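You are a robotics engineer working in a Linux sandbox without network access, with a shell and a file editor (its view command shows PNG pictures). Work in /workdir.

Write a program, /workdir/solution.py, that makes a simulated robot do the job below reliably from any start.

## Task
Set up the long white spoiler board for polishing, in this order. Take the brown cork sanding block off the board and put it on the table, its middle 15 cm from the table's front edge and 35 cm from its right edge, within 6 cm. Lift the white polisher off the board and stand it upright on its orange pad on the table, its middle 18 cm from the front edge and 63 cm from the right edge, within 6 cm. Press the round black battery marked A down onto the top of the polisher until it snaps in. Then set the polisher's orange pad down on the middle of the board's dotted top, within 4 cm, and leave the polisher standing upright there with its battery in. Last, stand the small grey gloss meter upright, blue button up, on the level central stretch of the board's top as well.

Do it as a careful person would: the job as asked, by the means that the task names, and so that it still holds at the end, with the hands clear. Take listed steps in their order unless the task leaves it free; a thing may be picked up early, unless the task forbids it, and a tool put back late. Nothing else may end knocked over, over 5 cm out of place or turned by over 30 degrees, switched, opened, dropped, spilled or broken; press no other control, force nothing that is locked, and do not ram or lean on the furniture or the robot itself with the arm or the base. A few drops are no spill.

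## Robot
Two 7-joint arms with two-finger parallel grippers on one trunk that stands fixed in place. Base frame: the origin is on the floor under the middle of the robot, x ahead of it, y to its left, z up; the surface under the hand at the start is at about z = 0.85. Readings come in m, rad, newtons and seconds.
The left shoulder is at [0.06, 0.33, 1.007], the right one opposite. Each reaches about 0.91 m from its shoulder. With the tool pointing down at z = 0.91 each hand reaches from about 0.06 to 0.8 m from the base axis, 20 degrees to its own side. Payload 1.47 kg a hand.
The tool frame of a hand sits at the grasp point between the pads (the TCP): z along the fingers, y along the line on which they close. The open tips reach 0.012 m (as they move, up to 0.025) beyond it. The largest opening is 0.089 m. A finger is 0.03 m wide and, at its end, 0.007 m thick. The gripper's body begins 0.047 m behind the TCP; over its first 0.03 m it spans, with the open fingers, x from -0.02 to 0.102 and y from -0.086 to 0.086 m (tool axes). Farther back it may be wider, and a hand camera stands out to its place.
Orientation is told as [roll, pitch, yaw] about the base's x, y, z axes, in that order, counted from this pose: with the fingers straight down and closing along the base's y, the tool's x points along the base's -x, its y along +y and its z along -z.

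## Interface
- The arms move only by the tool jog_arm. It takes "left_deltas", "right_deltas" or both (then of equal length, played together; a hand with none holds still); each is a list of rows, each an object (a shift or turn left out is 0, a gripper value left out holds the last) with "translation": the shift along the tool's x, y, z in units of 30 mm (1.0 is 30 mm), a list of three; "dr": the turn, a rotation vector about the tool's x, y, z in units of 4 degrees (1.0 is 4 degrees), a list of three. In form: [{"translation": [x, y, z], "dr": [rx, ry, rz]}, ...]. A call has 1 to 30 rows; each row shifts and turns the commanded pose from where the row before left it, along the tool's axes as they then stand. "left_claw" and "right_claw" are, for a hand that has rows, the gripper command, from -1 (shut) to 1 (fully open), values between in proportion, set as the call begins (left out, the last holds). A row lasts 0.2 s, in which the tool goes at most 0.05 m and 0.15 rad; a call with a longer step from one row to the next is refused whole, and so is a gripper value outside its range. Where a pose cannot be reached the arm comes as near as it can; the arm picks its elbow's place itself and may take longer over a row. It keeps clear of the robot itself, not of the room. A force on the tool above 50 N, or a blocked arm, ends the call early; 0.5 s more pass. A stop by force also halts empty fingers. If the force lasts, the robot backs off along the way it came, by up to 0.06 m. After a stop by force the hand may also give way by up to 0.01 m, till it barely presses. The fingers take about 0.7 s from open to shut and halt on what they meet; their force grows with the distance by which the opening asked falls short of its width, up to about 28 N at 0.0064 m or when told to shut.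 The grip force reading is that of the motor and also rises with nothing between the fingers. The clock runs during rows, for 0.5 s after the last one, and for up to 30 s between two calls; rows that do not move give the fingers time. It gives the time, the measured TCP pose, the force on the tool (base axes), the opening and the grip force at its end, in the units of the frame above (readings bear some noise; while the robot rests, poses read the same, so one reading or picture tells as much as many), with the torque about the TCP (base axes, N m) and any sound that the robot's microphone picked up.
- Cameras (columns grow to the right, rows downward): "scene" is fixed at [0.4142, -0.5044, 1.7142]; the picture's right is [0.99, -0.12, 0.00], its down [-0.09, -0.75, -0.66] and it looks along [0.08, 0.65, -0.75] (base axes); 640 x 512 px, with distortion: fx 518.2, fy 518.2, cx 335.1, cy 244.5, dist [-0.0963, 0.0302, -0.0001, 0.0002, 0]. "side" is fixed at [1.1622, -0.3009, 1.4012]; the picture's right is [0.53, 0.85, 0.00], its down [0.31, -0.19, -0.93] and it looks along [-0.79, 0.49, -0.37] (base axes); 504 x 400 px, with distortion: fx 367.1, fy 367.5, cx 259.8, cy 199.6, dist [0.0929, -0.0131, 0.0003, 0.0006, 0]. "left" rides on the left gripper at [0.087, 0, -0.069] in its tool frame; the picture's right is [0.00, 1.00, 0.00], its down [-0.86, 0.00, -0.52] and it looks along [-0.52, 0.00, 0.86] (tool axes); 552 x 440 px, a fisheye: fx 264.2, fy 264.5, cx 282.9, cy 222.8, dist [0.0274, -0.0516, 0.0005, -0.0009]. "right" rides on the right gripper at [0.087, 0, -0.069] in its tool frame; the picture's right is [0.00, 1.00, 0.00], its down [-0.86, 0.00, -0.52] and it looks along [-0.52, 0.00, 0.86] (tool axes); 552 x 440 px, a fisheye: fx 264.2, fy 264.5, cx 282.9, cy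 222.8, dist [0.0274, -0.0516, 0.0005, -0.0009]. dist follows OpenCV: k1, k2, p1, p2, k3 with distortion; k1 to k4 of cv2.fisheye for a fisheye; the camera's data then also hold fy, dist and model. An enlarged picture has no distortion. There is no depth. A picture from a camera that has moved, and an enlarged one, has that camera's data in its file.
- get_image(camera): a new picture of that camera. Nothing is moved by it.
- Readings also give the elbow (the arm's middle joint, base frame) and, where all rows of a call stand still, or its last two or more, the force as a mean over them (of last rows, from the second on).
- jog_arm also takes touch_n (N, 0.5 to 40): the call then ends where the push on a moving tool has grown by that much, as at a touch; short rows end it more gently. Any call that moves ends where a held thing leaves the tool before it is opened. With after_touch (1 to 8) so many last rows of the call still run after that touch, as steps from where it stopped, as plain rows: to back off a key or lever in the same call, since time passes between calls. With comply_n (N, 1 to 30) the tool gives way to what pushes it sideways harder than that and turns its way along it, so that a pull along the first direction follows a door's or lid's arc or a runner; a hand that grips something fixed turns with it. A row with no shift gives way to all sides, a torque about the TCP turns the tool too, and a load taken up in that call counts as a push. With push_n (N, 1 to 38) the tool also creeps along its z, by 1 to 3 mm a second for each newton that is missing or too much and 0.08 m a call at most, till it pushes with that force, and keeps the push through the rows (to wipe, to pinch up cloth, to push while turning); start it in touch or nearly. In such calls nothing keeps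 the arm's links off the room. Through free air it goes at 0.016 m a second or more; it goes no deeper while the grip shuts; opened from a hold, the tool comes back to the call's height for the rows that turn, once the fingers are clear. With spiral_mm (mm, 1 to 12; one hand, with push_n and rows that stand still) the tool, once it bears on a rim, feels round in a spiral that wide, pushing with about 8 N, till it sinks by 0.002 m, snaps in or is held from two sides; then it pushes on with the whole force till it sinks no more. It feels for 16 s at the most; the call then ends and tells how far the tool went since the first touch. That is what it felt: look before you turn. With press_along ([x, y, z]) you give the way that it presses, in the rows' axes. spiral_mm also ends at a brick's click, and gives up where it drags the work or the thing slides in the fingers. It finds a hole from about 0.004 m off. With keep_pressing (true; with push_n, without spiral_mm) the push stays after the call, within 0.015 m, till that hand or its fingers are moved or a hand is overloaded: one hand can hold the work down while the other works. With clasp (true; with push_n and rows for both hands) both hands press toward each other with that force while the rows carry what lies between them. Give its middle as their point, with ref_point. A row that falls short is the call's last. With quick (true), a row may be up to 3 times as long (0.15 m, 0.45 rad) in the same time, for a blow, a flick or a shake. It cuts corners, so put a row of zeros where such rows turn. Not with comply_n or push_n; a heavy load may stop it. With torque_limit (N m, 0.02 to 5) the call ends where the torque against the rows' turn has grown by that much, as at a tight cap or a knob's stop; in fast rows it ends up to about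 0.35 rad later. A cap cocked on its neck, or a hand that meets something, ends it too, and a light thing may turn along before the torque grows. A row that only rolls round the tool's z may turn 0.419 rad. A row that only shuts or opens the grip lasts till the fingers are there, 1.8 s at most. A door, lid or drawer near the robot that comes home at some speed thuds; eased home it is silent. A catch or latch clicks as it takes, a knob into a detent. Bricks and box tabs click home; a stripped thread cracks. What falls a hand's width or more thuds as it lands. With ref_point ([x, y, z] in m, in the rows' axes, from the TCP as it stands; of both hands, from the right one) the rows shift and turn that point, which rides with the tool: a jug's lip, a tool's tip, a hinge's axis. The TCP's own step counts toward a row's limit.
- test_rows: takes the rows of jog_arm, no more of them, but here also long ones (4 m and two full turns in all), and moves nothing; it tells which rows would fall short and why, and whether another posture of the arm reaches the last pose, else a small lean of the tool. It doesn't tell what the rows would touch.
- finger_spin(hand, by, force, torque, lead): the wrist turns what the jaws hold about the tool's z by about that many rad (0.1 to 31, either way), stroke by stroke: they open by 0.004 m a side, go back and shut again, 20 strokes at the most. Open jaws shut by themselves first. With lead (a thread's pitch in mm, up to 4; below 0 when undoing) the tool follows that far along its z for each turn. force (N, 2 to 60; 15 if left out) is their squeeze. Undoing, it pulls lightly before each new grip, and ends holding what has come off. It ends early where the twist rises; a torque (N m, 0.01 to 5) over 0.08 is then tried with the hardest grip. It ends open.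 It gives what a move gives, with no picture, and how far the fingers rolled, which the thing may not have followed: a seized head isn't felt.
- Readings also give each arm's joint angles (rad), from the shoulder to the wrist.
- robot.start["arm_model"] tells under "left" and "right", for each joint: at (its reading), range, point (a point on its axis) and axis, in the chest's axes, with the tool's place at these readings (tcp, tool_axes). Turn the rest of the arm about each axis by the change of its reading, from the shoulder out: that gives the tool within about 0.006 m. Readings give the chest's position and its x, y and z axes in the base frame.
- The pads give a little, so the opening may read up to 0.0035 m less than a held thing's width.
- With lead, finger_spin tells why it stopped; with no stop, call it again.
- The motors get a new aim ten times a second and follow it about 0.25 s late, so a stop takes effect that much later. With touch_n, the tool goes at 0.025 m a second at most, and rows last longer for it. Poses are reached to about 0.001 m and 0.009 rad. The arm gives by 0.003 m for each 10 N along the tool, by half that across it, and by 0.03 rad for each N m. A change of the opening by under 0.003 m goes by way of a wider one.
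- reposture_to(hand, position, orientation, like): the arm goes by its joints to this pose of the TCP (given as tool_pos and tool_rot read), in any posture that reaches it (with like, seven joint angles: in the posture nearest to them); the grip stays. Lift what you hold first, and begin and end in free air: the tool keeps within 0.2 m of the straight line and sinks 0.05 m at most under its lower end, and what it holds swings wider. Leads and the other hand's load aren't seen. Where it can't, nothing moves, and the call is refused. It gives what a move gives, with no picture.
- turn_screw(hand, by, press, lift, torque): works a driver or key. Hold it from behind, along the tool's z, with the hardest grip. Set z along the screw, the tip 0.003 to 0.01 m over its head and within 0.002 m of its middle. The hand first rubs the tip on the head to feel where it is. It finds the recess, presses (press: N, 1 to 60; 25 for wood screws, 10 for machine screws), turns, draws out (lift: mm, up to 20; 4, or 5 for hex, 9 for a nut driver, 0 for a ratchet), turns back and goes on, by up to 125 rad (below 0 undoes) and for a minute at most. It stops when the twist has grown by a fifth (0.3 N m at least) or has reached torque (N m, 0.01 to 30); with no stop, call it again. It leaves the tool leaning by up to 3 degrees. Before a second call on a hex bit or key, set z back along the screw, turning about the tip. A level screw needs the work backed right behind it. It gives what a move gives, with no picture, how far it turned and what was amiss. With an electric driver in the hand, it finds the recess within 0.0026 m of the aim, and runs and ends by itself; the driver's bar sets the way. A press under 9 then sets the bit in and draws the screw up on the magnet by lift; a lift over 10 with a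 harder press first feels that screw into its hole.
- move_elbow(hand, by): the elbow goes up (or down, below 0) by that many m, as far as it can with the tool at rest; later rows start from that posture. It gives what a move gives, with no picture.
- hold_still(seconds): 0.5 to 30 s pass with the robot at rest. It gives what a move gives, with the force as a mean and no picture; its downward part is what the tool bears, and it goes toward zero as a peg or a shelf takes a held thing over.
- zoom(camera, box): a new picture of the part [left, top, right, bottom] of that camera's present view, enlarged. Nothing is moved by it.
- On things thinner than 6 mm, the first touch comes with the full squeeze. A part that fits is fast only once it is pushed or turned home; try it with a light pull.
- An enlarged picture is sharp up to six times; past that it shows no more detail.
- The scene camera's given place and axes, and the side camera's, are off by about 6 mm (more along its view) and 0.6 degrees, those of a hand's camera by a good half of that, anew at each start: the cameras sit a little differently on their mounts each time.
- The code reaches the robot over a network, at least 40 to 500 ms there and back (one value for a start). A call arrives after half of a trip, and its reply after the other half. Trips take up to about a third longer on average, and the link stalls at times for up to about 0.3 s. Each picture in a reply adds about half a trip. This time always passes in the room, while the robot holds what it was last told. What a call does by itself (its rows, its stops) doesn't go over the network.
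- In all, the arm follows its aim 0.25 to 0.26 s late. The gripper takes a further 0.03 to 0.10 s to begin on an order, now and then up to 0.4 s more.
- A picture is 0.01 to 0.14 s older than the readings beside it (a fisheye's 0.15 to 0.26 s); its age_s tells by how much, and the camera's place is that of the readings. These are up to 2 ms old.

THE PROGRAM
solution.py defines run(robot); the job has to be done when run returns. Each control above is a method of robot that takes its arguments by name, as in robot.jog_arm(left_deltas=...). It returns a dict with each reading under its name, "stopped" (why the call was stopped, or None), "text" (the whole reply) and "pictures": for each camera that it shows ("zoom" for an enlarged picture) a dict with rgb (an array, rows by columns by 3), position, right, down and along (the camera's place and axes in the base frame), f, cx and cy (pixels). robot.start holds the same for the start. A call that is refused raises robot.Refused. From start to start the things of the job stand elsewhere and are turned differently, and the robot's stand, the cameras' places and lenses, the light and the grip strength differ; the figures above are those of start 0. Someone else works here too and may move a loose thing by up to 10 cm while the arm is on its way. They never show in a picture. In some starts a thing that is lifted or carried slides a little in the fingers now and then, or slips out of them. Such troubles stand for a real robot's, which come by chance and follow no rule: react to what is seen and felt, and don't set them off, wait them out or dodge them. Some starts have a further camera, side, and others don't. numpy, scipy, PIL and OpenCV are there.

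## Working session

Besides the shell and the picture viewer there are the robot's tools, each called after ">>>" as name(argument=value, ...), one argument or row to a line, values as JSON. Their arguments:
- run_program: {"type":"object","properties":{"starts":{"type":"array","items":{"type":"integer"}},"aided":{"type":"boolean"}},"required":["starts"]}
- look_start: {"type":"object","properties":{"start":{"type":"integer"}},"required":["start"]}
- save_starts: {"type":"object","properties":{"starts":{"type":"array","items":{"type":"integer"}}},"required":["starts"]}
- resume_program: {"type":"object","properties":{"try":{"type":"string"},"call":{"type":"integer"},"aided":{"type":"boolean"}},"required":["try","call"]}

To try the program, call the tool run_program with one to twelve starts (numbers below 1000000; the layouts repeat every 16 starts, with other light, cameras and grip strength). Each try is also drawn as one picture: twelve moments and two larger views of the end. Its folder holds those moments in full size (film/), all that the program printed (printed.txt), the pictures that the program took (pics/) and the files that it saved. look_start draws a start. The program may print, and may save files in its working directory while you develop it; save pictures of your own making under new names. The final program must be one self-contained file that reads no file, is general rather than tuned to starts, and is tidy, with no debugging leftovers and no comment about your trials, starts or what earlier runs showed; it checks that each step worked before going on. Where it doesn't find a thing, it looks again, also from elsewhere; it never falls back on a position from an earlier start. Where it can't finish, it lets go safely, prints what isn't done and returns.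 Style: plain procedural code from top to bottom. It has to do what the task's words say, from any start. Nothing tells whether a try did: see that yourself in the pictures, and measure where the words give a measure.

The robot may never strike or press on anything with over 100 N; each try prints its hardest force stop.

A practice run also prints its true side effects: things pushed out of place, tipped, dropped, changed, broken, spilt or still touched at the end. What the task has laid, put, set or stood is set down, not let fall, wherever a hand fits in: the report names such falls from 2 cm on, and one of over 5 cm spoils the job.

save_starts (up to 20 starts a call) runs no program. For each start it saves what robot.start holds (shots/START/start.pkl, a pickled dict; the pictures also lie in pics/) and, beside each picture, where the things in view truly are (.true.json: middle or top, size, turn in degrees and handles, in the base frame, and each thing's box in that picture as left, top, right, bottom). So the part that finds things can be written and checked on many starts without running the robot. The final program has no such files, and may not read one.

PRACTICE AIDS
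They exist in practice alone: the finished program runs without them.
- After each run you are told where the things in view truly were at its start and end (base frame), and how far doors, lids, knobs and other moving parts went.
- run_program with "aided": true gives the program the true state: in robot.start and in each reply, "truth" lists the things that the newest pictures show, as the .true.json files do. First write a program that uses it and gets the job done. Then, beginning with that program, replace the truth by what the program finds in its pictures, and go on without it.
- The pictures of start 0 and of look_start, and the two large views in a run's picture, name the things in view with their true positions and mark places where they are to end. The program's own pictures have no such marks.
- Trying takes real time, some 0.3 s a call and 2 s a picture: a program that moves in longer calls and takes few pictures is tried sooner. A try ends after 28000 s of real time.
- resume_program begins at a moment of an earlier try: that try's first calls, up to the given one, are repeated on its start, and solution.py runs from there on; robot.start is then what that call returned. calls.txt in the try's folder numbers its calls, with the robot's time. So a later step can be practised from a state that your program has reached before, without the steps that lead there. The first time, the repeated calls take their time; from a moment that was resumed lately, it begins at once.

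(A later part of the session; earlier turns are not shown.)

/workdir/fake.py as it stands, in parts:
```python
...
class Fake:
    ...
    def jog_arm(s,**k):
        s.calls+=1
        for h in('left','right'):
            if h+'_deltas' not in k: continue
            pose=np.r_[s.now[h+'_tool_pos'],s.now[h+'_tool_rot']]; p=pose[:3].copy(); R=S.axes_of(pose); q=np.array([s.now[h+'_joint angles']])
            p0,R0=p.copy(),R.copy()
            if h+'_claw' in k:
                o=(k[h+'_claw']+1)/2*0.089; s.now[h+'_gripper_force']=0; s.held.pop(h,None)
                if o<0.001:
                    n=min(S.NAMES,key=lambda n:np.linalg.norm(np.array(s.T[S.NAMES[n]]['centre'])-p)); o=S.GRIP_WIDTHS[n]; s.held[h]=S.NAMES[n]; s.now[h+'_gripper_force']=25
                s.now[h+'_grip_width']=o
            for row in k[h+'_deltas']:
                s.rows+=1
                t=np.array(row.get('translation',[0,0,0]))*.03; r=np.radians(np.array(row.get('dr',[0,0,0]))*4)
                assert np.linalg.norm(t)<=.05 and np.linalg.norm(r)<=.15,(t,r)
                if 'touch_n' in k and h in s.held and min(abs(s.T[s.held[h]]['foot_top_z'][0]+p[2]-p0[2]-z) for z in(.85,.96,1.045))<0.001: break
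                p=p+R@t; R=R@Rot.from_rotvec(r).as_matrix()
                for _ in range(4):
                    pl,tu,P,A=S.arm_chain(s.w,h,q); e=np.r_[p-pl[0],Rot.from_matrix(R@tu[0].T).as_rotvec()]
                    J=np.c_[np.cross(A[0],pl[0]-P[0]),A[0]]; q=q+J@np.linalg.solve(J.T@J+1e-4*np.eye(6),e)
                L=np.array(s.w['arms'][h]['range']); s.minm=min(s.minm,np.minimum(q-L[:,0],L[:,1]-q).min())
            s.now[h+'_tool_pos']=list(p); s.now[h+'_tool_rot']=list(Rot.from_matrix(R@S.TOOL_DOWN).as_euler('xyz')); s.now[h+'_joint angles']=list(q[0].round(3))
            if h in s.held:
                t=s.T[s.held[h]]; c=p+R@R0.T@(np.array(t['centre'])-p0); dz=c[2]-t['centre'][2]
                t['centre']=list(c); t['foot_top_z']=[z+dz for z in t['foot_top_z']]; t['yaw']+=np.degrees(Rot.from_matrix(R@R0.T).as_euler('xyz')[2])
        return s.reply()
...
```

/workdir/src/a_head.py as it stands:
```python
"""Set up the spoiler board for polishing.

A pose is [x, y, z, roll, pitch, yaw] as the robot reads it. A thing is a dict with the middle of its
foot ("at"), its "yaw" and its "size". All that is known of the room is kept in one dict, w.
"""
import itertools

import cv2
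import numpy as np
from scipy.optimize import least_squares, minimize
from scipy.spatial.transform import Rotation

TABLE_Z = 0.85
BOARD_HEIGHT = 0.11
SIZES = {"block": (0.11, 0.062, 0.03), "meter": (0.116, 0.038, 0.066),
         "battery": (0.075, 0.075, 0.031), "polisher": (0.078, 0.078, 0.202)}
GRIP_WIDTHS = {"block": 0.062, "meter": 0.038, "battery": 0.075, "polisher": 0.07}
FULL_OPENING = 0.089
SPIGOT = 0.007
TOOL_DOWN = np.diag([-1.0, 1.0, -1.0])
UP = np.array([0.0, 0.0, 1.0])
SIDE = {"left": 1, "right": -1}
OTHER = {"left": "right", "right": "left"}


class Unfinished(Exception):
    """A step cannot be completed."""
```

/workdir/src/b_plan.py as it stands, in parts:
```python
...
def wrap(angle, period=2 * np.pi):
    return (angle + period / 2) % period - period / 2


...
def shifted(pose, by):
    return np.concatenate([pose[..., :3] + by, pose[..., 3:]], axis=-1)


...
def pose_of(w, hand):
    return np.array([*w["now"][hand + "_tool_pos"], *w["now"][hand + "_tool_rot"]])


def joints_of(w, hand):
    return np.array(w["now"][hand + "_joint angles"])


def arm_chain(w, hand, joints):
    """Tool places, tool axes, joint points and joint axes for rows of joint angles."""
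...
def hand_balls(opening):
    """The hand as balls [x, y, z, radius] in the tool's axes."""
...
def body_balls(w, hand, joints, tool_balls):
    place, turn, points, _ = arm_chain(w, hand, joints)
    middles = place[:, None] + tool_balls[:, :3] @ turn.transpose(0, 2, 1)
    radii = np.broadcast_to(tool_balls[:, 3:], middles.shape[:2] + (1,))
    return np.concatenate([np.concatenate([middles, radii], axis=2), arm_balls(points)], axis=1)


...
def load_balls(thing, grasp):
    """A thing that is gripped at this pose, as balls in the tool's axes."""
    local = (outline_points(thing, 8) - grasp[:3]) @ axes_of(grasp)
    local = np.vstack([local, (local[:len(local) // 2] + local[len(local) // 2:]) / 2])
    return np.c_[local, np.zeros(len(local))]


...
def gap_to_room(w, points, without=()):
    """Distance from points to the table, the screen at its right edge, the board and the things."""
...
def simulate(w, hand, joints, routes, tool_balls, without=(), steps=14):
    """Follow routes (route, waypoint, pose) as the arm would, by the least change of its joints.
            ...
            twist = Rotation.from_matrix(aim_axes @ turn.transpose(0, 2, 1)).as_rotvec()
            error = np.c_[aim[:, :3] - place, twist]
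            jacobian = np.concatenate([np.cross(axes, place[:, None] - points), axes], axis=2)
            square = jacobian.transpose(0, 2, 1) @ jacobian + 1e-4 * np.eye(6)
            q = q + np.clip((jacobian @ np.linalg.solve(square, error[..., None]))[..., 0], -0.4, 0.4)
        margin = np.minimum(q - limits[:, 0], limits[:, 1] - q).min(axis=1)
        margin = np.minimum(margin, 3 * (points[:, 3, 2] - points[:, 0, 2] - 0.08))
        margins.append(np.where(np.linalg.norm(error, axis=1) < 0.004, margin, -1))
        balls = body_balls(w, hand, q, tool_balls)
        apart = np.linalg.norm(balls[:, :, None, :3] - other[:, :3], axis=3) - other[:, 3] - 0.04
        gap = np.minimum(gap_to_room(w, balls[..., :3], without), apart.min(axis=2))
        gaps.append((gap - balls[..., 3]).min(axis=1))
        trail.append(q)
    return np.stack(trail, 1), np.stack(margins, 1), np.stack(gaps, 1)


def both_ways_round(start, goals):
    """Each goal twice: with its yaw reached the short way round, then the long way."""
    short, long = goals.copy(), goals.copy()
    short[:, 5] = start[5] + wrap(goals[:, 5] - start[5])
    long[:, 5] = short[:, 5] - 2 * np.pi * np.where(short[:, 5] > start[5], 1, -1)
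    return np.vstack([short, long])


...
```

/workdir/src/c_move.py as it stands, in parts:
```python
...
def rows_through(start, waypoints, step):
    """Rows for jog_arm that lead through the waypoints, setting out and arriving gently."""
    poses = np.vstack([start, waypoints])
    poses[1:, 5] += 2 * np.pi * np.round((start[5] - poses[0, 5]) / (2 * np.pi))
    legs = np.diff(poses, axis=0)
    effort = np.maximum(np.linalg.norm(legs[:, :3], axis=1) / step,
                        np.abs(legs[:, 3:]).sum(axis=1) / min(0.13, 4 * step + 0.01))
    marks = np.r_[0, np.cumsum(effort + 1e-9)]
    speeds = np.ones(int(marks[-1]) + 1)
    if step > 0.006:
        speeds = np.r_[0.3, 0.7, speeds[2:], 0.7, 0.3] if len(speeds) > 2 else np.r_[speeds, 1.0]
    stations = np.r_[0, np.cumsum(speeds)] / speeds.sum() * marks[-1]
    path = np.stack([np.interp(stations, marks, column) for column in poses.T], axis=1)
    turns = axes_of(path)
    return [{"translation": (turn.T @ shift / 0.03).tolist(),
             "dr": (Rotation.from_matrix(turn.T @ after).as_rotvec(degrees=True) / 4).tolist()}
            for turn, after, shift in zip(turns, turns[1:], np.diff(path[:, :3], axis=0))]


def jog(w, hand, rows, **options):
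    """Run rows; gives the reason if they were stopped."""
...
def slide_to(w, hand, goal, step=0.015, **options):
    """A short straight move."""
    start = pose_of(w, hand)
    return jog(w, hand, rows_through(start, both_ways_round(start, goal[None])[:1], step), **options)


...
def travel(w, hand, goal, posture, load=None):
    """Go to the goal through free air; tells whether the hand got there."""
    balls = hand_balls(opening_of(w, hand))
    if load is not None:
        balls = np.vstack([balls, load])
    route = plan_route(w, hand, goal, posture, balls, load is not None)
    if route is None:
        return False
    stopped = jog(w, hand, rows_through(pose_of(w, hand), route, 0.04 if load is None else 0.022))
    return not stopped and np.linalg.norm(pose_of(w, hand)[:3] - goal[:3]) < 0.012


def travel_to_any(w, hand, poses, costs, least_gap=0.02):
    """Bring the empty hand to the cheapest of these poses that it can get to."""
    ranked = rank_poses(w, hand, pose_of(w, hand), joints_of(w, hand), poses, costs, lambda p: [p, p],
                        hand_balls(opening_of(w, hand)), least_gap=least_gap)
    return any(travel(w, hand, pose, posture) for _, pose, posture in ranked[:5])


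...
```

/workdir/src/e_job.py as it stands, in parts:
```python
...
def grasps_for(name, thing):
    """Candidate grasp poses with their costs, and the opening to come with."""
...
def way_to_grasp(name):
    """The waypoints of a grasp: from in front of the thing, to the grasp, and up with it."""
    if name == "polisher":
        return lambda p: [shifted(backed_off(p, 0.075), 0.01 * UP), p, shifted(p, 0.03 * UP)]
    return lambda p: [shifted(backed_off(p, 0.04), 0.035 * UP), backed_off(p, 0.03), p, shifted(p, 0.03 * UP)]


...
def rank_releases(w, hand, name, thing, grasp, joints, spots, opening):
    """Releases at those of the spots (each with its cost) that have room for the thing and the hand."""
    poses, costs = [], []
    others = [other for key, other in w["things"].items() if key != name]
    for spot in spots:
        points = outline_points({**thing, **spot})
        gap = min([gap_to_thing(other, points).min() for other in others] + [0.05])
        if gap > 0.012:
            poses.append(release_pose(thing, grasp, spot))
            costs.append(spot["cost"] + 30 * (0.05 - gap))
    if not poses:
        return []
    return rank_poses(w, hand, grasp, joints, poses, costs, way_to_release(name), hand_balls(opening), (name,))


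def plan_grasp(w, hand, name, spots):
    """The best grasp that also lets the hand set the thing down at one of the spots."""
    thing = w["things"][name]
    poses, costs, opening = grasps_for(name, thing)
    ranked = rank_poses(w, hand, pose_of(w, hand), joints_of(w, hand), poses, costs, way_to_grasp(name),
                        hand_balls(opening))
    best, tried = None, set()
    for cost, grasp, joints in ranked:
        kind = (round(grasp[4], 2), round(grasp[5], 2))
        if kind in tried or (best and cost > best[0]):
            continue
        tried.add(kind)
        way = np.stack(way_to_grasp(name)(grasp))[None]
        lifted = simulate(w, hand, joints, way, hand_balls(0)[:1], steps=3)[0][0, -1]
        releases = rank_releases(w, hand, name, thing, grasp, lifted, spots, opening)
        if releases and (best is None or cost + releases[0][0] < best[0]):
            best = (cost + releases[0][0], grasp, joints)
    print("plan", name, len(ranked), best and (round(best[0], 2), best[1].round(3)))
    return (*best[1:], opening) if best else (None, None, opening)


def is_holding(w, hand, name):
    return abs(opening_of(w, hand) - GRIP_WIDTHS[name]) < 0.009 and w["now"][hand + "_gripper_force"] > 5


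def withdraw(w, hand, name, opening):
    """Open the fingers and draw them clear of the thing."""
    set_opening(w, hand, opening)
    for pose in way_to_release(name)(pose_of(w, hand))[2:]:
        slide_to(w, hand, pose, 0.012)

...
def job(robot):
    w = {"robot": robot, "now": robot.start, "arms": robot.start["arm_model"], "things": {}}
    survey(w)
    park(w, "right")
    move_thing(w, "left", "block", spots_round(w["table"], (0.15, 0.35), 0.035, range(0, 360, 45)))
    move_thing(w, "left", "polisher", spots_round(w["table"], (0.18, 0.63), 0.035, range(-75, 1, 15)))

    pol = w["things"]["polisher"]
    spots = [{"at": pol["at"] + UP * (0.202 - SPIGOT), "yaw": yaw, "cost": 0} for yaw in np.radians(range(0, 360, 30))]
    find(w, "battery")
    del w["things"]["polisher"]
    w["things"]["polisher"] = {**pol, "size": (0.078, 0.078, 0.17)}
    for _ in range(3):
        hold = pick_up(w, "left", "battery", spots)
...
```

```bash
cd /workdir; python3 - <<'E'
s=open('src/b_plan.py').read()
i=s.index('def both_ways_round')
s=s[:i]+'''def nearest_turn(start, goal):
    """The goal with its yaw reached from the start the short way round."""
    goal = np.array(goal)
    goal[..., 5] = start[5] + wrap(goal[..., 5] - start[5])
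    return goal


def rank_poses(w, hand, start, joints, poses, costs, way, tool_balls, without=(), least_gap=0.002):
    """Those of the poses that the arm can work at, best first, each as (cost, pose, joints on arrival).

    way(poses) gives the waypoints that the hand passes at the place. Each yaw is tried both ways round.
    """
    short = nearest_turn(start, poses)
    long = short - 2 * np.pi * np.outer(np.where(short[:, 5] > start[5], 1, -1), [0, 0, 0, 0, 0, 1])
    poses, costs = np.vstack([short, long]), np.tile(costs, 2)
    local = np.stack(way(poses), axis=1)
    direct = np.stack([np.broadcast_to(start, poses.shape), local[:, 0]], axis=1)
    arrival, margins, _ = simulate(w, hand, joints, direct, None, steps=16)
    costs = costs + 0.4 * (margins < 0.1).sum(axis=1) + 0.1 * np.abs(poses[:, 5] - start[5])
    near = np.flatnonzero(margins[:, -1] > 0.1)
    if not len(near):
        return []
    poses, costs, arrival = poses[near], costs[near], arrival[near, -1]
    _, margins, gaps = simulate(w, hand, arrival, local[near], tool_balls, without, steps=5)
    margin, gap = margins.min(axis=1), gaps.min(axis=1)
    costs += 4 * np.maximum(0.45 - margin, 0) + 150 * np.maximum(least_gap + 0.012 - gap, 0)
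    return [(costs[i], poses[i], arrival[i]) for i in np.argsort(costs) if margin[i] > 0.1 and gap[i] > least_gap]


def random_routes(start, goal, count, spread, level):
    """Routes by way of two waypoints, the first of them straight. A level route keeps the tool's tilt."""
    random = np.random.default_rng(count)
    share = np.sort(random.uniform(-0.3, 1.3, (count, 2, 1)).clip(0, 1), axis=1)
    share[0] = [[1 / 3], [2 / 3]]
    scale = spread * np.linspace(0, 1, count)[:, None, None] * min(1, 0.3 + 4 * np.linalg.norm(goal - start))
    vias = start + share * (goal - start)
    vias += scale * random.normal(0, 1, (count, 2, 6)) * [0.1, 0.1, 0.03, 0, 0 if level else 0.3, 0.5]
    vias[:, :, 2] += scale[:, 0] * random.uniform(0, 0.25, (count, 1))
    vias[1::2, :, 2] = vias[1::2, :, 2].max(axis=1, keepdims=True)
    vias[:, :, 4] = vias[:, :, 4].clip(-1.4, 1.4)
    return np.concatenate([np.tile(start, (count, 1, 1)), vias, np.tile(goal, (count, 1, 1))], axis=1)


def plan_route(w, hand, start, joints, goal, posture, tool_balls, level=False):
    """Waypoints that lead clear of everything to the goal and end near the posture, or None."""
    ends = np.array([[start, start], [goal, goal]])
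    _, margins, gaps = simulate(w, hand, np.array([joints, posture]), ends, tool_balls, steps=1)
    least_margin, least_gap = min(0.1, margins[0, 0] - 0.03), min(0.02, gaps.min() - 0.004)

    def judge(routes, first_joints, steps):
        trail, margins, gaps = simulate(w, hand, first_joints, routes, tool_balls, steps=steps)
        legs = np.diff(routes, axis=1)
        astray = np.abs(trail[:, -1] - posture)[:, 3:].max(axis=1)
        costs = np.linalg.norm(legs[..., :3], axis=2).sum(axis=1) + 0.1 * np.abs(legs[..., 3:]).sum(axis=(1, 2))
        costs += 12 * np.maximum(0.045 - gaps, 0).mean(axis=1) + 10 * np.maximum(0.03 - gaps.min(axis=1), 0)
        costs += 2 * np.maximum(0.35 - margins.min(axis=1), 0) + 0.5 * astray
        costs += 0.05 * steps * np.abs(np.diff(trail, axis=1)).max(axis=(1, 2))
        safe = (gaps.min(axis=1) > least_gap) & (margins.min(axis=1) > least_margin) & (astray < 0.6)
        return np.where(safe, costs, np.inf)

    # The best routes are tried again, more finely and with the elbow swung a little to either side.
    place, _, points, axes = arm_chain(w, hand, joints[None])
    swing = np.linalg.svd(np.c_[np.cross(axes[0], place - points[0]), axes[0]].T)[2][-1]
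    for count, spread in ((60, 0.6), (300, 1.3)):
        routes = random_routes(start, goal, count, spread, level)
        costs = judge(routes, joints, 12)
        routes = routes[np.argsort(costs)[:min(6, np.isfinite(costs).sum())]]
        if len(routes):
            swung = np.tile([joints - 0.03 * swing, joints + 0.03 * swing], (len(routes), 1))
            costs = judge(np.repeat(routes, 2, axis=0), swung, 28).reshape(-1, 2).max(axis=1)
            if np.isfinite(costs).any():
                return routes[np.argmin(costs), 1:]
    return None


'''
s=s.replace('''        balls = body_balls(w, hand, q, tool_balls)
        apart = np.linalg.norm(balls[:, :, None, :3] - other[:, :3], axis=3) - other[:, 3] - 0.04
        gap = np.minimum(gap_to_room(w, balls[..., :3], without), apart.min(axis=2))
        gaps.append((gap - balls[..., 3]).min(axis=1))
        trail.append(q)
    return np.stack(trail, 1), np.stack(margins, 1), np.stack(gaps, 1)''','''        trail.append(q)
        if tool_balls is not None:
            balls = body_balls(w, hand, q, tool_balls)
            apart = cdist(balls[..., :3].reshape(-1, 3), other[:, :3]) - other[:, 3] - 0.04
            gap = np.minimum(gap_to_room(w, balls[..., :3], without), apart.min(axis=1).reshape(len(q), -1))
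            gaps.append((gap - balls[..., 3]).min(axis=1))
    return np.stack(trail, 1), np.stack(margins, 1), np.array(gaps).T''')
open('src/b_plan.py','w').write(s)
s=open('src/a_head.py').read()
s=s.replace('from scipy.spatial.transform','from scipy.spatial.distance import cdist\nfrom scipy.spatial.transform')
open('src/a_head.py','w').write(s)
s=open('src/c_move.py').read()
s=s.replace('both_ways_round(start, goal[None])[:1]','nearest_turn(start, goal)')
s=s.replace('''    poses[1:, 5] += 2 * np.pi * np.round((start[5] - poses[0, 5]) / (2 * np.pi))
''','')
s=s.replace('plan_route(w, hand, goal, posture, balls, load is not None)','plan_route(w, hand, pose_of(w, hand), joints_of(w, hand), goal, posture, balls, load is not None)')
s=s.replace('''    stopped = jog(w, hand, rows_through(pose_of(w, hand), route, 0.04 if load is None else 0.022))
''','''    stopped = jog(w, hand, rows_through(pose_of(w, hand), route, 0.04 if load is None else 0.022))
    if np.abs(joints_of(w, hand) - posture).max() > 0.5: print("ASTRAY", joints_of(w, hand), posture.round(2))
''')
open('src/c_move.py','w').write(s)
s=open('src/e_job.py').read()
i=s.index('def plan_grasp'); j=s.index('def is_holding')
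s=s[:i]+'''def plan_grasp(w, hand, name, spots):
    """The best grasp from which the thing can be carried to one of the spots, with the posture and the route to it."""
    thing = w["things"][name]
    poses, costs, opening = grasps_for(name, thing)
    start, joints = pose_of(w, hand), joints_of(w, hand)
    pairs, tried = [], set()
    for cost, grasp, posture in rank_poses(w, hand, start, joints, poses, costs, way_to_grasp(name), hand_balls(opening)):
        kind = (round(grasp[4], 2), round(grasp[5], 2))
        if kind in tried or sum(pair[0] < cost for pair in pairs) >= 3:
            continue
        tried.add(kind)
        way = np.stack(way_to_grasp(name)(grasp))
        lifted = simulate(w, hand, posture, way[None], None, steps=3)[0][0, -1]
        for more, release, last in rank_releases(w, hand, name, thing, grasp, lifted, spots, opening)[:1]:
            pairs.append((cost + more, grasp, way, posture, lifted, release, last))
    emptied = {**w, "things": {key: other for key, other in w["things"].items() if key != name}}
    for cost, grasp, way, posture, lifted, release, last in sorted(pairs, key=lambda pair: pair[0])[:6]:
        balls = np.vstack([hand_balls(GRIP_WIDTHS[name]), load_balls(thing, grasp)])
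        if plan_route(emptied, hand, way[-1], lifted, shifted(release, 0.03 * UP), last, balls, True) is None:
            print("no carry route", grasp.round(2), release.round(2))
            continue
        if plan_route(w, hand, start, joints, way[0], posture, hand_balls(opening)) is not None:
            print("plan", name, round(cost, 2), grasp.round(3))
            return grasp, posture, opening
        print("no route", grasp.round(2))
    print("plan", name, None)
    return None, None, opening


'''+s[j:]
open('src/e_job.py','w').write(s)
s=open('fake.py').read()
s=s.replace("s.minm=min(s.minm,np.minimum(q-L[:,0],L[:,1]-q).min())","mm=np.minimum(q-L[:,0],L[:,1]-q).min(); s.minm=min(s.minm,mm)\n                if mm<0.03: print('LIMIT',h,q.round(2),p.round(2))")
open('fake.py','w').write(s)
E
cat src/a_head.py src/b_plan.py src/c_move.py src/d_truth.py src/e_job.py > solution.py
export OMP_NUM_THREADS=1; (python3 fake.py 1 2 3 4 5 6 7 8 > f1.txt 2>&1 &  python3 fake.py 9 10 11 12 13 14 15 > f2.txt 2>&1; wait); cat f1.txt f2.txt | grep "====\|^plan [m][le]\|False\|calls\|UNFIN\|None$\|Error\|^no \|LIMIT\|ASTRAY" | grep -v "^touch\|^spiral\|^down" | cut -c1-150
```

```text
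==== start 1
plan meter 2.57 [ 0.525 -0.194  0.914  0.     0.733 -1.798]
calls 77 rows 650 cpu 31.9 min margin 0.47
==== start 2
plan meter 3.94 [ 0.628 -0.034  0.914  0.     0.524 -2.67 ]
calls 79 rows 671 cpu 28.3 min margin 0.41
==== start 3
plan meter 2.28 [ 0.438 -0.256  0.914  0.    -0.733 -2.967]
calls 79 rows 691 cpu 33.3 min margin 0.29
==== start 4
plan meter 3.7 [ 0.562 -0.03   0.928  0.     0.524 -1.484]
calls 78 rows 648 cpu 30.6 min margin 0.45
==== start 5
plan meter 2.71 [ 0.567 -0.248  0.914  0.     0.524 -0.768]
calls 78 rows 677 cpu 32.7 min margin 0.34
==== start 6
plan meter 6.37 [ 0.642 -0.212  0.931  0.175  0.733 -1.396]
calls 79 rows 697 cpu 29.9 min margin 0.44
==== start 7
no carry route [ 0.67  0.06  1.08  0.   -1.31 -0.56] [ 0.44  0.13  0.97  0.   -1.31 -1.66]
plan meter 2.71 [ 0.389 -0.025  0.914  0.     0.733 -0.454]
calls 78 rows 664 cpu 38.1 min margin 0.41
==== start 8
plan meter 2.68 [ 0.559 -0.282  0.914  0.     0.524 -3.002]
calls 79 rows 674 cpu 29.8 min margin 0.40
==== start 9
plan meter 3.26 [ 0.603 -0.133  0.914  0.     0.733 -1.152]
calls 77 rows 655 cpu 30.8 min margin 0.44
==== start 10
no route [ 0.49  0.08  0.96  0.   -1.31 -0.  ]
UNFINISHED the left arm finds no way back
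calls 60 rows 495 cpu 22.2 min margin 0.21
==== start 11
plan meter 4.11 [ 0.487 -0.033  0.914  0.     0.524 -3.334]
calls 79 rows 673 cpu 29.2 min margin 0.40
==== start 12
no carry route [0.68 0.25 0.99 0.   0.73 2.76] [ 0.39 -0.15  0.88  0.    0.73  2.36]
plan meter 2.59 [ 0.529 -0.077  0.914  0.     0.733 -1.274]
calls 82 rows 739 cpu 36.4 min margin 0.27
==== start 13
plan battery None
plan battery None
plan battery None
UNFINISHED battery pick
calls 30 rows 252 cpu 14.7 min margin 0.15
==== start 14
plan meter 2.76 [ 0.491 -0.314  0.914  0.    -0.524 -3.595]
calls 78 rows 670 cpu 31.0 min margin 0.56
==== start 15
plan meter 2.03 [ 0.467 -0.241  0.914  0.     0.733 -1.71 ]
calls 77 rows 644 cpu 30.3 min margin 0.44
```

```bash
cd /workdir; python3 - <<'E'
s=open('src/b_plan.py').read()
i=s.index('def rank_poses'); j=s.index('def plan_route')
s=s[:i]+'''def poses_at(w, hand, joints):
    place, turn, _, _ = arm_chain(w, hand, joints)
    return np.c_[place, Rotation.from_matrix(turn @ TOOL_DOWN).as_euler("xyz")]


def rank_poses(w, hand, joints, poses, costs, way, tool_balls, without=(), least_gap=0.002):
    """Those of the poses that the arm can work at, best first, each as (cost, pose, posture on arrival).

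    The arm sets out from the joints given, and tries each yaw both ways round.
    way(poses) gives the waypoints that the hand passes at the place.
    """
    start = poses_at(w, hand, np.array([joints]))[0]
    short = nearest_turn(start, poses)
    long = short - 2 * np.pi * np.outer(np.where(short[:, 5] > start[5], 1, -1), [0, 0, 0, 0, 0, 1])
    poses, costs = np.vstack([short, long]), np.tile(costs, 2)
    local = np.stack(way(poses), axis=1)
    direct = np.stack([np.broadcast_to(start, poses.shape), local[:, 0]], axis=1)
    arrival, margins, _ = simulate(w, hand, joints, direct, None, steps=16)
    costs = costs + 0.4 * (margins < 0.1).sum(axis=1) + 0.1 * np.abs(poses[:, 5] - start[5])
    near = np.flatnonzero(margins[:, -1] > 0.1)
    if not len(near):
        return []
    poses, costs, arrival = poses[near], costs[near], arrival[near, -1]
    trail, margins, gaps = simulate(w, hand, arrival, local[near], tool_balls, without, steps=5)
    margin, gap = margins.min(axis=1), gaps.min(axis=1)
    costs += 4 * np.maximum(0.45 - margin, 0) + 150 * np.maximum(least_gap + 0.012 - gap, 0)
    costs += 2 * np.maximum(0.4 - trail[:, :, 5].min(axis=1), 0)
    return [(costs[i], poses[i], arrival[i]) for i in np.argsort(costs) if margin[i] > 0.1 and gap[i] > least_gap]


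def random_routes(w, hand, start, joints, goal, posture, count, spread, level):
    """Routes of seven poses, from direct to roundabout.

    A level route keeps the tool's tilt. Else half of them follow the joints' own way to the posture.
    """
    random = np.random.default_rng(count)
    goals = np.tile(nearest_turn(start, goal), (count, 1, 1))
    goals[2::3, 0, 5] -= 2 * np.pi * np.sign(goals[0, 0, 5] - start[5])
    share = np.sort(random.uniform(-0.3, 1.3, (count, 2, 1)).clip(0, 1), axis=1)
    share[:3] = [[1 / 3], [2 / 3]]
    scale = spread * np.linspace(0, 1, count)[:, None, None] * min(1, 0.3 + 4 * np.linalg.norm(goals[0] - start))
    vias = start + share * (goals - start)
    vias += scale * random.normal(0, 1, (count, 2, 6)) * [0.1, 0.1, 0.03, 0, 0 if level else 0.3, 0.5]
    vias[:, :, 2] += scale[:, 0] * random.uniform(0, 0.25, (count, 1))
    vias[1::2, :, 2] = vias[1::2, :, 2].max(axis=1, keepdims=True)
    vias[:, :, 4] = vias[:, :, 4].clip(-1.4, 1.4)
    corners = np.concatenate([np.tile(start, (count, 1, 1)), vias, goals], axis=1)
    routes = np.repeat(corners, 2, axis=1)
    routes = (routes[:, 1:] + routes[:, :-1]) / 2
    if level:
        return routes
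    share = np.linspace(0, 1, 7)[:, None]
    bulge = scale * np.sin(np.pi * share)
    trail = joints + share * (posture - joints) + bulge * random.normal(0, 0.25, (count, 1, 7))
    jointwise = poses_at(w, hand, trail.reshape(-1, 7)).reshape(count, 7, 6)
    jointwise[:, :, 2] += bulge[..., 0] * random.uniform(0, 0.25, (count, 1))
    jointwise[:, 0], jointwise[:, -1] = start, goal
    jointwise[:, :, 5] = np.unwrap(jointwise[:, :, 5], axis=1)
    return np.vstack([routes, jointwise])


'''+s[j:]
s=s.replace('''        routes = random_routes(start, goal, count, spread, level)
        costs = judge(routes, joints, 12)''','''        routes = random_routes(w, hand, start, joints, goal, posture, count, spread, level)
        costs = judge(routes, joints, 6)''').replace("swung, 28)","swung, 14)").replace("0.05 * steps *","0.1 * steps *").replace("((60, 0.6), (300, 1.3))","((45, 0.7), (240, 1.3))")
open('src/b_plan.py','w').write(s)
s=open('src/a_head.py').read()
s=s.replace('''SIDE = {''','''POINTING_DOWN = (1.0, -0.1, -0.6, 1.6, 0.0, 1.6, 0.0)
POINTING_AHEAD = (1.3, -0.1, -0.7, 2.3, -1.9, 0.8, -0.8)
SIDE = {''')
open('src/a_head.py','w').write(s)
s=open('src/c_move.py').read()
s=s.replace('rank_poses(w, hand, pose_of(w, hand), joints_of(w, hand), poses','rank_poses(w, hand, POINTING_DOWN, poses')
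open('src/c_move.py','w').write(s)
s=open('src/e_job.py').read()
s=s.replace('rank_poses(w, hand, start, joints, poses','rank_poses(w, hand, POINTING_AHEAD if name == "polisher" else POINTING_DOWN, poses')
s=s.replace('rank_poses(w, hand, grasp, joints, poses','rank_poses(w, hand, joints, poses')
s=s.replace('range(-75, 1, 15)','range(-60, 16, 15)')
open('src/e_job.py','w').write(s)
E
cat src/a_head.py src/b_plan.py src/c_move.py src/d_truth.py src/e_job.py > solution.py
export OMP_NUM_THREADS=1; (python3 fake.py 1 2 3 4 5 6 7 8 > f1.txt 2>&1 &  python3 fake.py 9 10 11 12 13 14 15 0 > f2.txt 2>&1; wait); cat f1.txt f2.txt | grep "====\|False\|calls\|UNFIN\|None$\|Error\|^no \|LIMIT\|ASTRAY" | grep -v "^touch\|^spiral\|^down" | cut -c1-150; grep "^plan pol\|^carry.*-1.309" f2.txt | cut -c1-150 | head -16
```

```text
==== start 1
ASTRAY [-0.159 -0.529 -0.106  1.675 -0.058  1.992 -0.416] [ 0.78 -0.71 -0.5   1.65 -0.37  2.11  0.05]
ASTRAY [-0.267 -0.083  0.212  2.24   0.889  1.047  1.25 ] [ 0.8  -0.12 -0.82  2.25  0.79  0.97  1.32]
ASTRAY [-0.295 -0.524 -0.034  1.676 -0.019  1.989 -0.474] [ 0.78 -0.71 -0.5   1.65 -0.37  2.11  0.05]
calls 81 rows 728 cpu 32.3 min margin 0.47
==== start 2
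ASTRAY [-0.126 -0.531 -0.122  1.677 -0.068  1.992 -0.402] [ 0.78 -0.71 -0.5   1.65 -0.37  2.11  0.05]
ASTRAY [-0.241  0.347  0.183  1.532  0.034  0.751 -0.191] [ 0.52  0.45 -0.77  1.51  0.56  0.84 -0.49]
ASTRAY [ 0.25   0.155  0.393  1.904 -1.745  0.781 -1.155] [ 1.26  0.19 -0.71  1.9  -1.64  0.63 -1.13]
ASTRAY [-0.02  -0.181  0.042  2.276  0.009  1.047 -0.506] [ 0.87 -0.26 -0.79  2.27 -0.21  1.07 -0.33]
ASTRAY [ 0.461 -0.125  0.634  2.506 -1.372  1.296 -0.768] [ 1.52 -0.11 -0.4   2.5  -1.43  1.4  -0.75]
ASTRAY [-0.194 -0.528 -0.087  1.677 -0.048  1.99  -0.43 ] [ 0.78 -0.71 -0.5   1.65 -0.37  2.11  0.05]
ASTRAY [ 0.101  0.192  0.395  1.984 -0.163  0.461  0.124] [ 1.    0.21 -0.54  1.98  0.21  0.46 -0.13]
ASTRAY [-0.355 -0.524 -0.002  1.678 -0.001  1.988 -0.499] [ 0.78 -0.71 -0.5   1.65 -0.37  2.11  0.05]
calls 82 rows 748 cpu 37.0 min margin 0.65
==== start 3
ASTRAY [ 0.009 -0.541 -0.191  1.674 -0.108  1.999 -0.342] [ 0.78 -0.71 -0.5   1.65 -0.37  2.11  0.05]
ASTRAY [ 0.152  0.435  0.046  1.466 -0.002  1.973  0.026] [ 0.71  0.53 -0.7   1.46  0.2   2.   -0.2 ]
ASTRAY [ 0.255 -0.574 -0.309  1.669 -0.184  2.018 -0.229] [ 0.78 -0.71 -0.5   1.65 -0.37  2.11  0.05]
calls 80 rows 706 cpu 34.6 min margin 0.51
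==== start 4
ASTRAY [-0.104 -0.533 -0.134  1.676 -0.074  1.993 -0.391] [ 0.78 -0.71 -0.5   1.65 -0.37  2.11  0.05]
ASTRAY [ 0.372  0.238 -0.045  1.748  0.59   1.097 -1.589] [ 0.9   0.29 -0.65  1.73  0.76  1.18 -1.69]
calls 80 rows 681 cpu 32.2 min margin 0.55
==== start 5
ASTRAY [-0.095 -0.533 -0.138  1.676 -0.077  1.993 -0.387] [ 0.78 -0.71 -0.5   1.65 -0.37  2.11  0.05]
ASTRAY [-0.142 -0.094  0.593  2.255 -0.862  0.886  1.764] [ 0.69 -0.08 -0.22  2.25 -0.93  0.94  1.81]
ASTRAY [-2.474  0.671  2.675  1.655 -0.326  2.08  -0.013] [ 0.78 -0.71 -0.5   1.65 -0.37  2.11  0.05]
calls 81 rows 746 cpu 34.3 min margin 0.38
==== start 6
ASTRAY [-0.162 -0.53  -0.104  1.677 -0.057  1.992 -0.417] [ 0.78 -0.71 -0.5   1.65 -0.37  2.11  0.05]
ASTRAY [ 1.867 -0.083 -1.201  2.103 -1.82   0.741 -1.112] [ 1.32 -0.04 -0.68  2.1  -1.8   0.69 -1.1 ]
ASTRAY [ 1.384 -0.935 -1.072  2.371 -0.798  1.412  0.192] [ 0.83 -0.48 -0.72  2.42 -0.35  1.12 -0.2 ]
ASTRAY [ 2.106 -0.23  -0.8    2.554 -1.371  1.619 -0.705] [ 1.58 -0.17 -0.3   2.56 -1.32  1.51 -0.73]
ASTRAY [ 0.193  0.309 -0.252  1.649  0.672  1.206 -1.996] [ 0.63  0.4  -0.8   1.63  0.87  1.32 -2.1 ]
calls 81 rows 727 cpu 36.6 min margin 0.58
==== start 7
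ASTRAY [-0.139 -0.53  -0.115  1.676 -0.064  1.993 -0.407] [ 0.78 -0.71 -0.5   1.65 -0.37  2.11  0.05]
ASTRAY [-0.402  0.334  0.339  1.437 -0.109  1.128 -0.009] [ 0.52  0.43 -0.85  1.42  0.4   1.18 -0.3 ]
ASTRAY [-0.256 -0.042  0.867  2.096 -1.772  0.641 -1.085] [ 1.32 -0.04 -0.69  2.1  -1.8   0.69 -1.1 ]
ASTRAY [-0.126 -0.359  0.142  2.435  0.057  1.063 -0.545] [ 0.83 -0.48 -0.72  2.42 -0.35  1.12 -0.2 ]
ASTRAY [ 0.483 -0.225  0.748  2.571 -1.224  1.325 -0.775] [ 1.57 -0.17 -0.3   2.56 -1.32  1.51 -0.73]
ASTRAY [-0.217 -0.527 -0.075  1.676 -0.041  1.991 -0.44 ] [ 0.78 -0.71 -0.5   1.65 -0.37  2.11  0.05]
ASTRAY [-0.095 -0.332  1.17   2.285 -0.512  1.007  1.796] [ 0.92 -0.11  0.24  2.25 -0.78  1.17  2.  ]
ASTRAY [-0.131 -0.531 -0.12   1.675 -0.066  1.993 -0.403] [ 0.78 -0.71 -0.5   1.65 -0.37  2.11  0.05]
calls 80 rows 738 cpu 31.5 min margin 0.57
==== start 8
ASTRAY [-0.145 -0.53  -0.113  1.676 -0.062  1.992 -0.409] [ 0.78 -0.71 -0.5   1.65 -0.37  2.11  0.05]
ASTRAY [-0.126  0.448  0.276  1.266 -0.047  1.191 -0.28 ] [ 0.55  0.52 -0.71  1.25  0.47  1.26 -0.54]
ASTRAY [ 0.232  0.037  0.442  2.028 -1.817  0.641 -1.096] [ 1.33  0.04 -0.68  2.03 -1.8   0.6  -1.08]
ASTRAY [ 0.131 -0.338  0.032  2.421  0.012  1.058 -0.368] [ 0.88 -0.43 -0.65  2.41 -0.29  1.1  -0.11]
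ASTRAY [ 0.704 -0.211  0.565  2.586 -1.35   1.262 -0.773] [ 1.59 -0.18 -0.28  2.58 -1.43  1.42 -0.75]
ASTRAY [-0.01  -0.54  -0.182  1.675 -0.102  1.998 -0.35 ] [ 0.78 -0.71 -0.5   1.65 -0.37  2.11  0.05]
ASTRAY [-0.042 -0.273  0.135  2.484  0.145  0.408 -0.16 ] [ 0.75 -0.34 -0.67  2.47 -0.4   0.44  0.24]
ASTRAY [-0.017 -0.539 -0.178  1.674 -0.1    1.997 -0.354] [ 0.78 -0.71 -0.5   1.65 -0.37  2.11  0.05]
calls 82 rows 722 cpu 33.6 min margin 0.57
==== start 9
ASTRAY [-0.165 -0.529 -0.102  1.676 -0.056  1.992 -0.418] [ 0.78 -0.71 -0.5   1.65 -0.37  2.11  0.05]
ASTRAY [-0.233  0.321  0.636  1.597 -0.599  0.902  0.851] [ 0.91  0.33 -0.71  1.63 -0.04  0.79  0.52]
ASTRAY [ 0.059  0.241  0.668  1.842 -1.809  0.805 -1.185] [ 1.26  0.25 -0.69  1.83 -1.63  0.55 -1.14]
ASTRAY [-0.187 -0.176  0.317  2.261  0.063  1.049 -0.43 ] [ 0.91 -0.23 -0.72  2.26 -0.17  1.06 -0.24]
ASTRAY [ 0.389 -0.162  0.722  2.527 -1.467  1.162 -0.774] [ 1.53 -0.13 -0.38  2.52 -1.54  1.31 -0.77]
ASTRAY [-0.289 -0.525 -0.037  1.676 -0.02   1.989 -0.471] [ 0.78 -0.71 -0.5   1.65 -0.37  2.11  0.05]
ASTRAY [ 0.381  0.508  0.413  1.472 -0.873  1.551  2.108] [ 0.99  0.5  -0.4   1.5  -0.54  1.37  1.94]
ASTRAY [-2.273  0.738  2.626  1.642 -0.402  2.131  0.107] [ 0.78 -0.71 -0.5   1.65 -0.37  2.11  0.05]
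calls 80 rows 748 cpu 35.5 min margin 0.43
==== start 10
ASTRAY [-0.132 -0.53  -0.119  1.675 -0.066  1.993 -0.404] [ 0.78 -0.71 -0.5   1.65 -0.37  2.11  0.05]
ASTRAY [-0.326  0.394  0.358  1.455  0.237  0.915 -0.791] [ 0.48  0.46 -0.7   1.42  0.76  1.07 -1.06]
ASTRAY [ 0.337  0.208  0.35   1.838 -1.766  0.741 -1.17 ] [ 1.26  0.25 -0.69  1.83 -1.63  0.55 -1.14]
ASTRAY [ 0.101 -0.167  0.042  2.262  0.008  1.047 -0.385] [ 0.91 -0.23 -0.72  2.26 -0.17  1.06 -0.24]
ASTRAY [ 0.66  -0.134  0.462  2.526 -1.49   1.206 -0.77 ] [ 1.53 -0.13 -0.38  2.52 -1.54  1.31 -0.77]
ASTRAY [ 0.005 -0.542 -0.189  1.675 -0.107  1.999 -0.344] [ 0.78 -0.71 -0.5   1.65 -0.37  2.11  0.05]
ASTRAY [ 0.363  0.393  0.594  1.674 -0.906  1.498  2.135] [ 1.04  0.34 -0.23  1.7  -0.66  1.33  2.  ]
ASTRAY [-2.205  0.763  2.614  1.637 -0.429  2.151  0.151] [ 0.78 -0.71 -0.5   1.65 -0.37  2.11  0.05]
calls 82 rows 752 cpu 42.6 min margin 0.44
==== start 11
ASTRAY [-0.09  -0.533 -0.141  1.676 -0.078  1.994 -0.386] [ 0.78 -0.71 -0.5   1.65 -0.37  2.11  0.05]
ASTRAY [ 1.411 -0.62  -1.198  2.239 -0.613  1.226 -0.002] [ 0.87 -0.26 -0.79  2.27 -0.21  1.07 -0.33]
ASTRAY [ 2.254 -0.224 -1.09   2.499 -1.499  1.551 -0.74 ] [ 1.52 -0.11 -0.4   2.5  -1.43  1.4  -0.75]
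ASTRAY [-0.042 -0.166  0.849  2.312 -0.817  0.689  1.599] [ 0.88 -0.1  -0.03  2.29 -0.96  0.79  1.69]
ASTRAY [-2.132  0.792  2.605  1.631 -0.458  2.175  0.199] [ 0.78 -0.71 -0.5   1.65 -0.37  2.11  0.05]
calls 81 rows 740 cpu 30.9 min margin 0.45
==== start 12
ASTRAY [-0.108 -0.532 -0.131  1.676 -0.073  1.993 -0.393] [ 0.78 -0.71 -0.5   1.65 -0.37  2.11  0.05]
ASTRAY [ 1.824 -0.072 -1.164  2.102 -1.816  0.731 -1.109] [ 1.32 -0.03 -0.69  2.1  -1.8   0.69 -1.1 ]
ASTRAY [ 1.369 -0.912 -1.069  2.373 -0.782  1.395  0.177] [ 0.83 -0.48 -0.72  2.42 -0.35  1.12 -0.2 ]
ASTRAY [ 2.082 -0.225 -0.779  2.555 -1.368  1.611 -0.706] [ 1.57 -0.17 -0.3   2.56 -1.32  1.51 -0.73]
ASTRAY [-0.073  0.246  0.259  1.836  0.705  1.258  1.163] [ 0.8   0.32 -0.74  1.81  0.93  1.43  1.03]
ASTRAY [ 0.187 -0.563 -0.278  1.672 -0.163  2.011 -0.261] [ 0.78 -0.71 -0.5   1.65 -0.37  2.11  0.05]
calls 80 rows 724 cpu 30.4 min margin 0.58
==== start 13
ASTRAY [-0.093 -0.532 -0.14   1.675 -0.078  1.994 -0.387] [ 0.78 -0.71 -0.5   1.65 -0.37  2.11  0.05]
ASTRAY [ 2.011  0.216 -1.454  2.013 -1.712  0.436 -1.041] [ 1.33  0.04 -0.68  2.02 -1.8   0.6  -1.09]
ASTRAY [ 1.981 -0.081 -0.865  2.413 -1.44   1.417 -0.794] [ 2.78  0.36 -1.78  2.43 -1.21  1.04 -0.88]
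ASTRAY [ 1.427 -0.782 -1.048  2.372 -0.686  1.303  0.228] [ 0.88 -0.43 -0.65  2.41 -0.29  1.1  -0.11]
ASTRAY [ 2.134 -0.254 -0.795  2.576 -1.482  1.542 -0.736] [ 1.59 -0.18 -0.28  2.58 -1.43  1.42 -0.75]
ASTRAY [ 0.363  0.065 -0.184  2.024  0.624  0.914 -1.483] [ 1.03  0.1  -0.88  2.02  0.7   0.95 -1.53]
calls 80 rows 711 cpu 34.4 min margin 0.58
==== start 14
ASTRAY [-0.148 -0.53  -0.111  1.677 -0.061  1.991 -0.411] [ 0.78 -0.71 -0.5   1.65 -0.37  2.11  0.05]
ASTRAY [ 1.418 -0.772 -1.044  2.374 -0.677  1.295  0.221] [ 0.88 -0.43 -0.65  2.41 -0.29  1.1  -0.11]
ASTRAY [ 2.118 -0.249 -0.78   2.577 -1.479  1.536 -0.736] [ 1.59 -0.18 -0.28  2.58 -1.43  1.42 -0.75]
ASTRAY [-0.15   0.336  0.075  1.555  0.164  1.74   0.368] [ 0.56  0.45 -0.83  1.54  0.41  1.82  0.15]
ASTRAY [ 0.061 -0.547 -0.218  1.674 -0.124  2.001 -0.319] [ 0.78 -0.71 -0.5   1.65 -0.37  2.11  0.05]
calls 79 rows 694 cpu 35.3 min margin 0.56
==== start 15
ASTRAY [-0.13  -0.531 -0.12   1.676 -0.067  1.993 -0.403] [ 0.78 -0.71 -0.5   1.65 -0.37  2.11  0.05]
ASTRAY [-0.257 -0.2    0.046  2.343  0.806  1.205  1.114] [ 0.67 -0.31 -0.81  2.37  0.6   1.06  1.28]
ASTRAY [-0.217 -0.527 -0.075  1.677 -0.041  1.99  -0.441] [ 0.78 -0.71 -0.5   1.65 -0.37  2.11  0.05]
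calls 80 rows 720 cpu 32.8 min margin 0.46
==== start 0
ASTRAY [-0.082 -0.533 -0.145  1.674 -0.081  1.995 -0.382] [ 0.78 -0.7  -0.5   1.65 -0.37  2.11  0.05]
ASTRAY [-0.021 -0.162  0.924  2.279 -0.776  0.847  1.723] [ 0.9  -0.09  0.04  2.26 -0.9   0.94  1.81]
ASTRAY [-0.362 -0.523  0.002  1.676  0.001  1.989 -0.502] [ 0.78 -0.7  -0.5   1.65 -0.37  2.11  0.05]
calls 80 rows 718 cpu 32.8 min margin 0.56
plan polisher 1.92 [ 0.724  0.004  1.078  0.    -1.309  0.052]
carry True [ 0.488  0.079  0.968  0.    -1.309  0.262] None 0.07 [ 0.06  -0.126  0.829  2.449 -1.624  1.023 -0.799]
plan polisher 1.85 [ 0.488  0.079  0.956  0.    -1.309  0.262]
carry True [ 0.753  0.189  1.078  0.    -1.309  0.262] None 0.07 [ 0.027  0.278  0.303  1.743 -1.835  0.605 -1.179]
plan polisher 1.92 [ 0.724  0.004  1.078  0.    -1.309  0.052]
carry True [ 0.488  0.079  0.968  0.    -1.309  0.262] None 0.07 [ 0.404 -0.096  0.497  2.45  -1.645  1.067 -0.802]
plan polisher 1.85 [ 0.488  0.079  0.956  0.    -1.309  0.262]
carry True [ 0.753  0.189  1.078  0.    -1.309  0.262] None 0.07 [ 0.265  0.269  0.024  1.738 -1.795  0.546 -1.159]
plan polisher 2.05 [ 0.725  0.054  1.078  0.    -1.309  0.14 ]
carry True [ 0.488  0.129  0.968  0.    -1.309  0.611] None 0.07 [ 2.009  0.039 -1.09   2.336 -1.385  1.335 -0.815]
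plan polisher 1.63 [ 0.488  0.129  0.956  0.    -1.309  0.436]
carry True [ 0.753  0.239  1.078  0.    -1.309  0.436] None 0.07 [ 2.407 -0.638 -1.806  1.785 -2.068  1.158 -1.34 ]
plan polisher 1.89 [ 0.674  0.054  1.078  0.    -1.309  0.052]
carry True [ 0.438  0.129  0.968  0.    -1.309  0.524] None 0.07 [ 1.966 -0.206 -0.883  2.493 -1.466  1.529 -0.774]
plan polisher 1.74 [ 0.438  0.129  0.956  0.    -1.309  0.436]
carry True [ 0.703  0.24   1.078  0.    -1.309  0.175] None 0.07 [ 1.965 -0.66  -1.491  2.05  -2.193  0.894 -1.359]
```

```bash
cd /workdir; sed -i 's/if np.abs(joints_of(w, hand) - posture).max() > 0.5: print/if np.abs(joints_of(w, hand) - posture)[3:].max() > 0.6 or np.abs(joints_of(w, hand)).max() > 2.9: print/' src/c_move.py; cat src/a_head.py src/b_plan.py src/c_move.py src/d_truth.py src/e_job.py > solution.py
```

```text
(no output)
```

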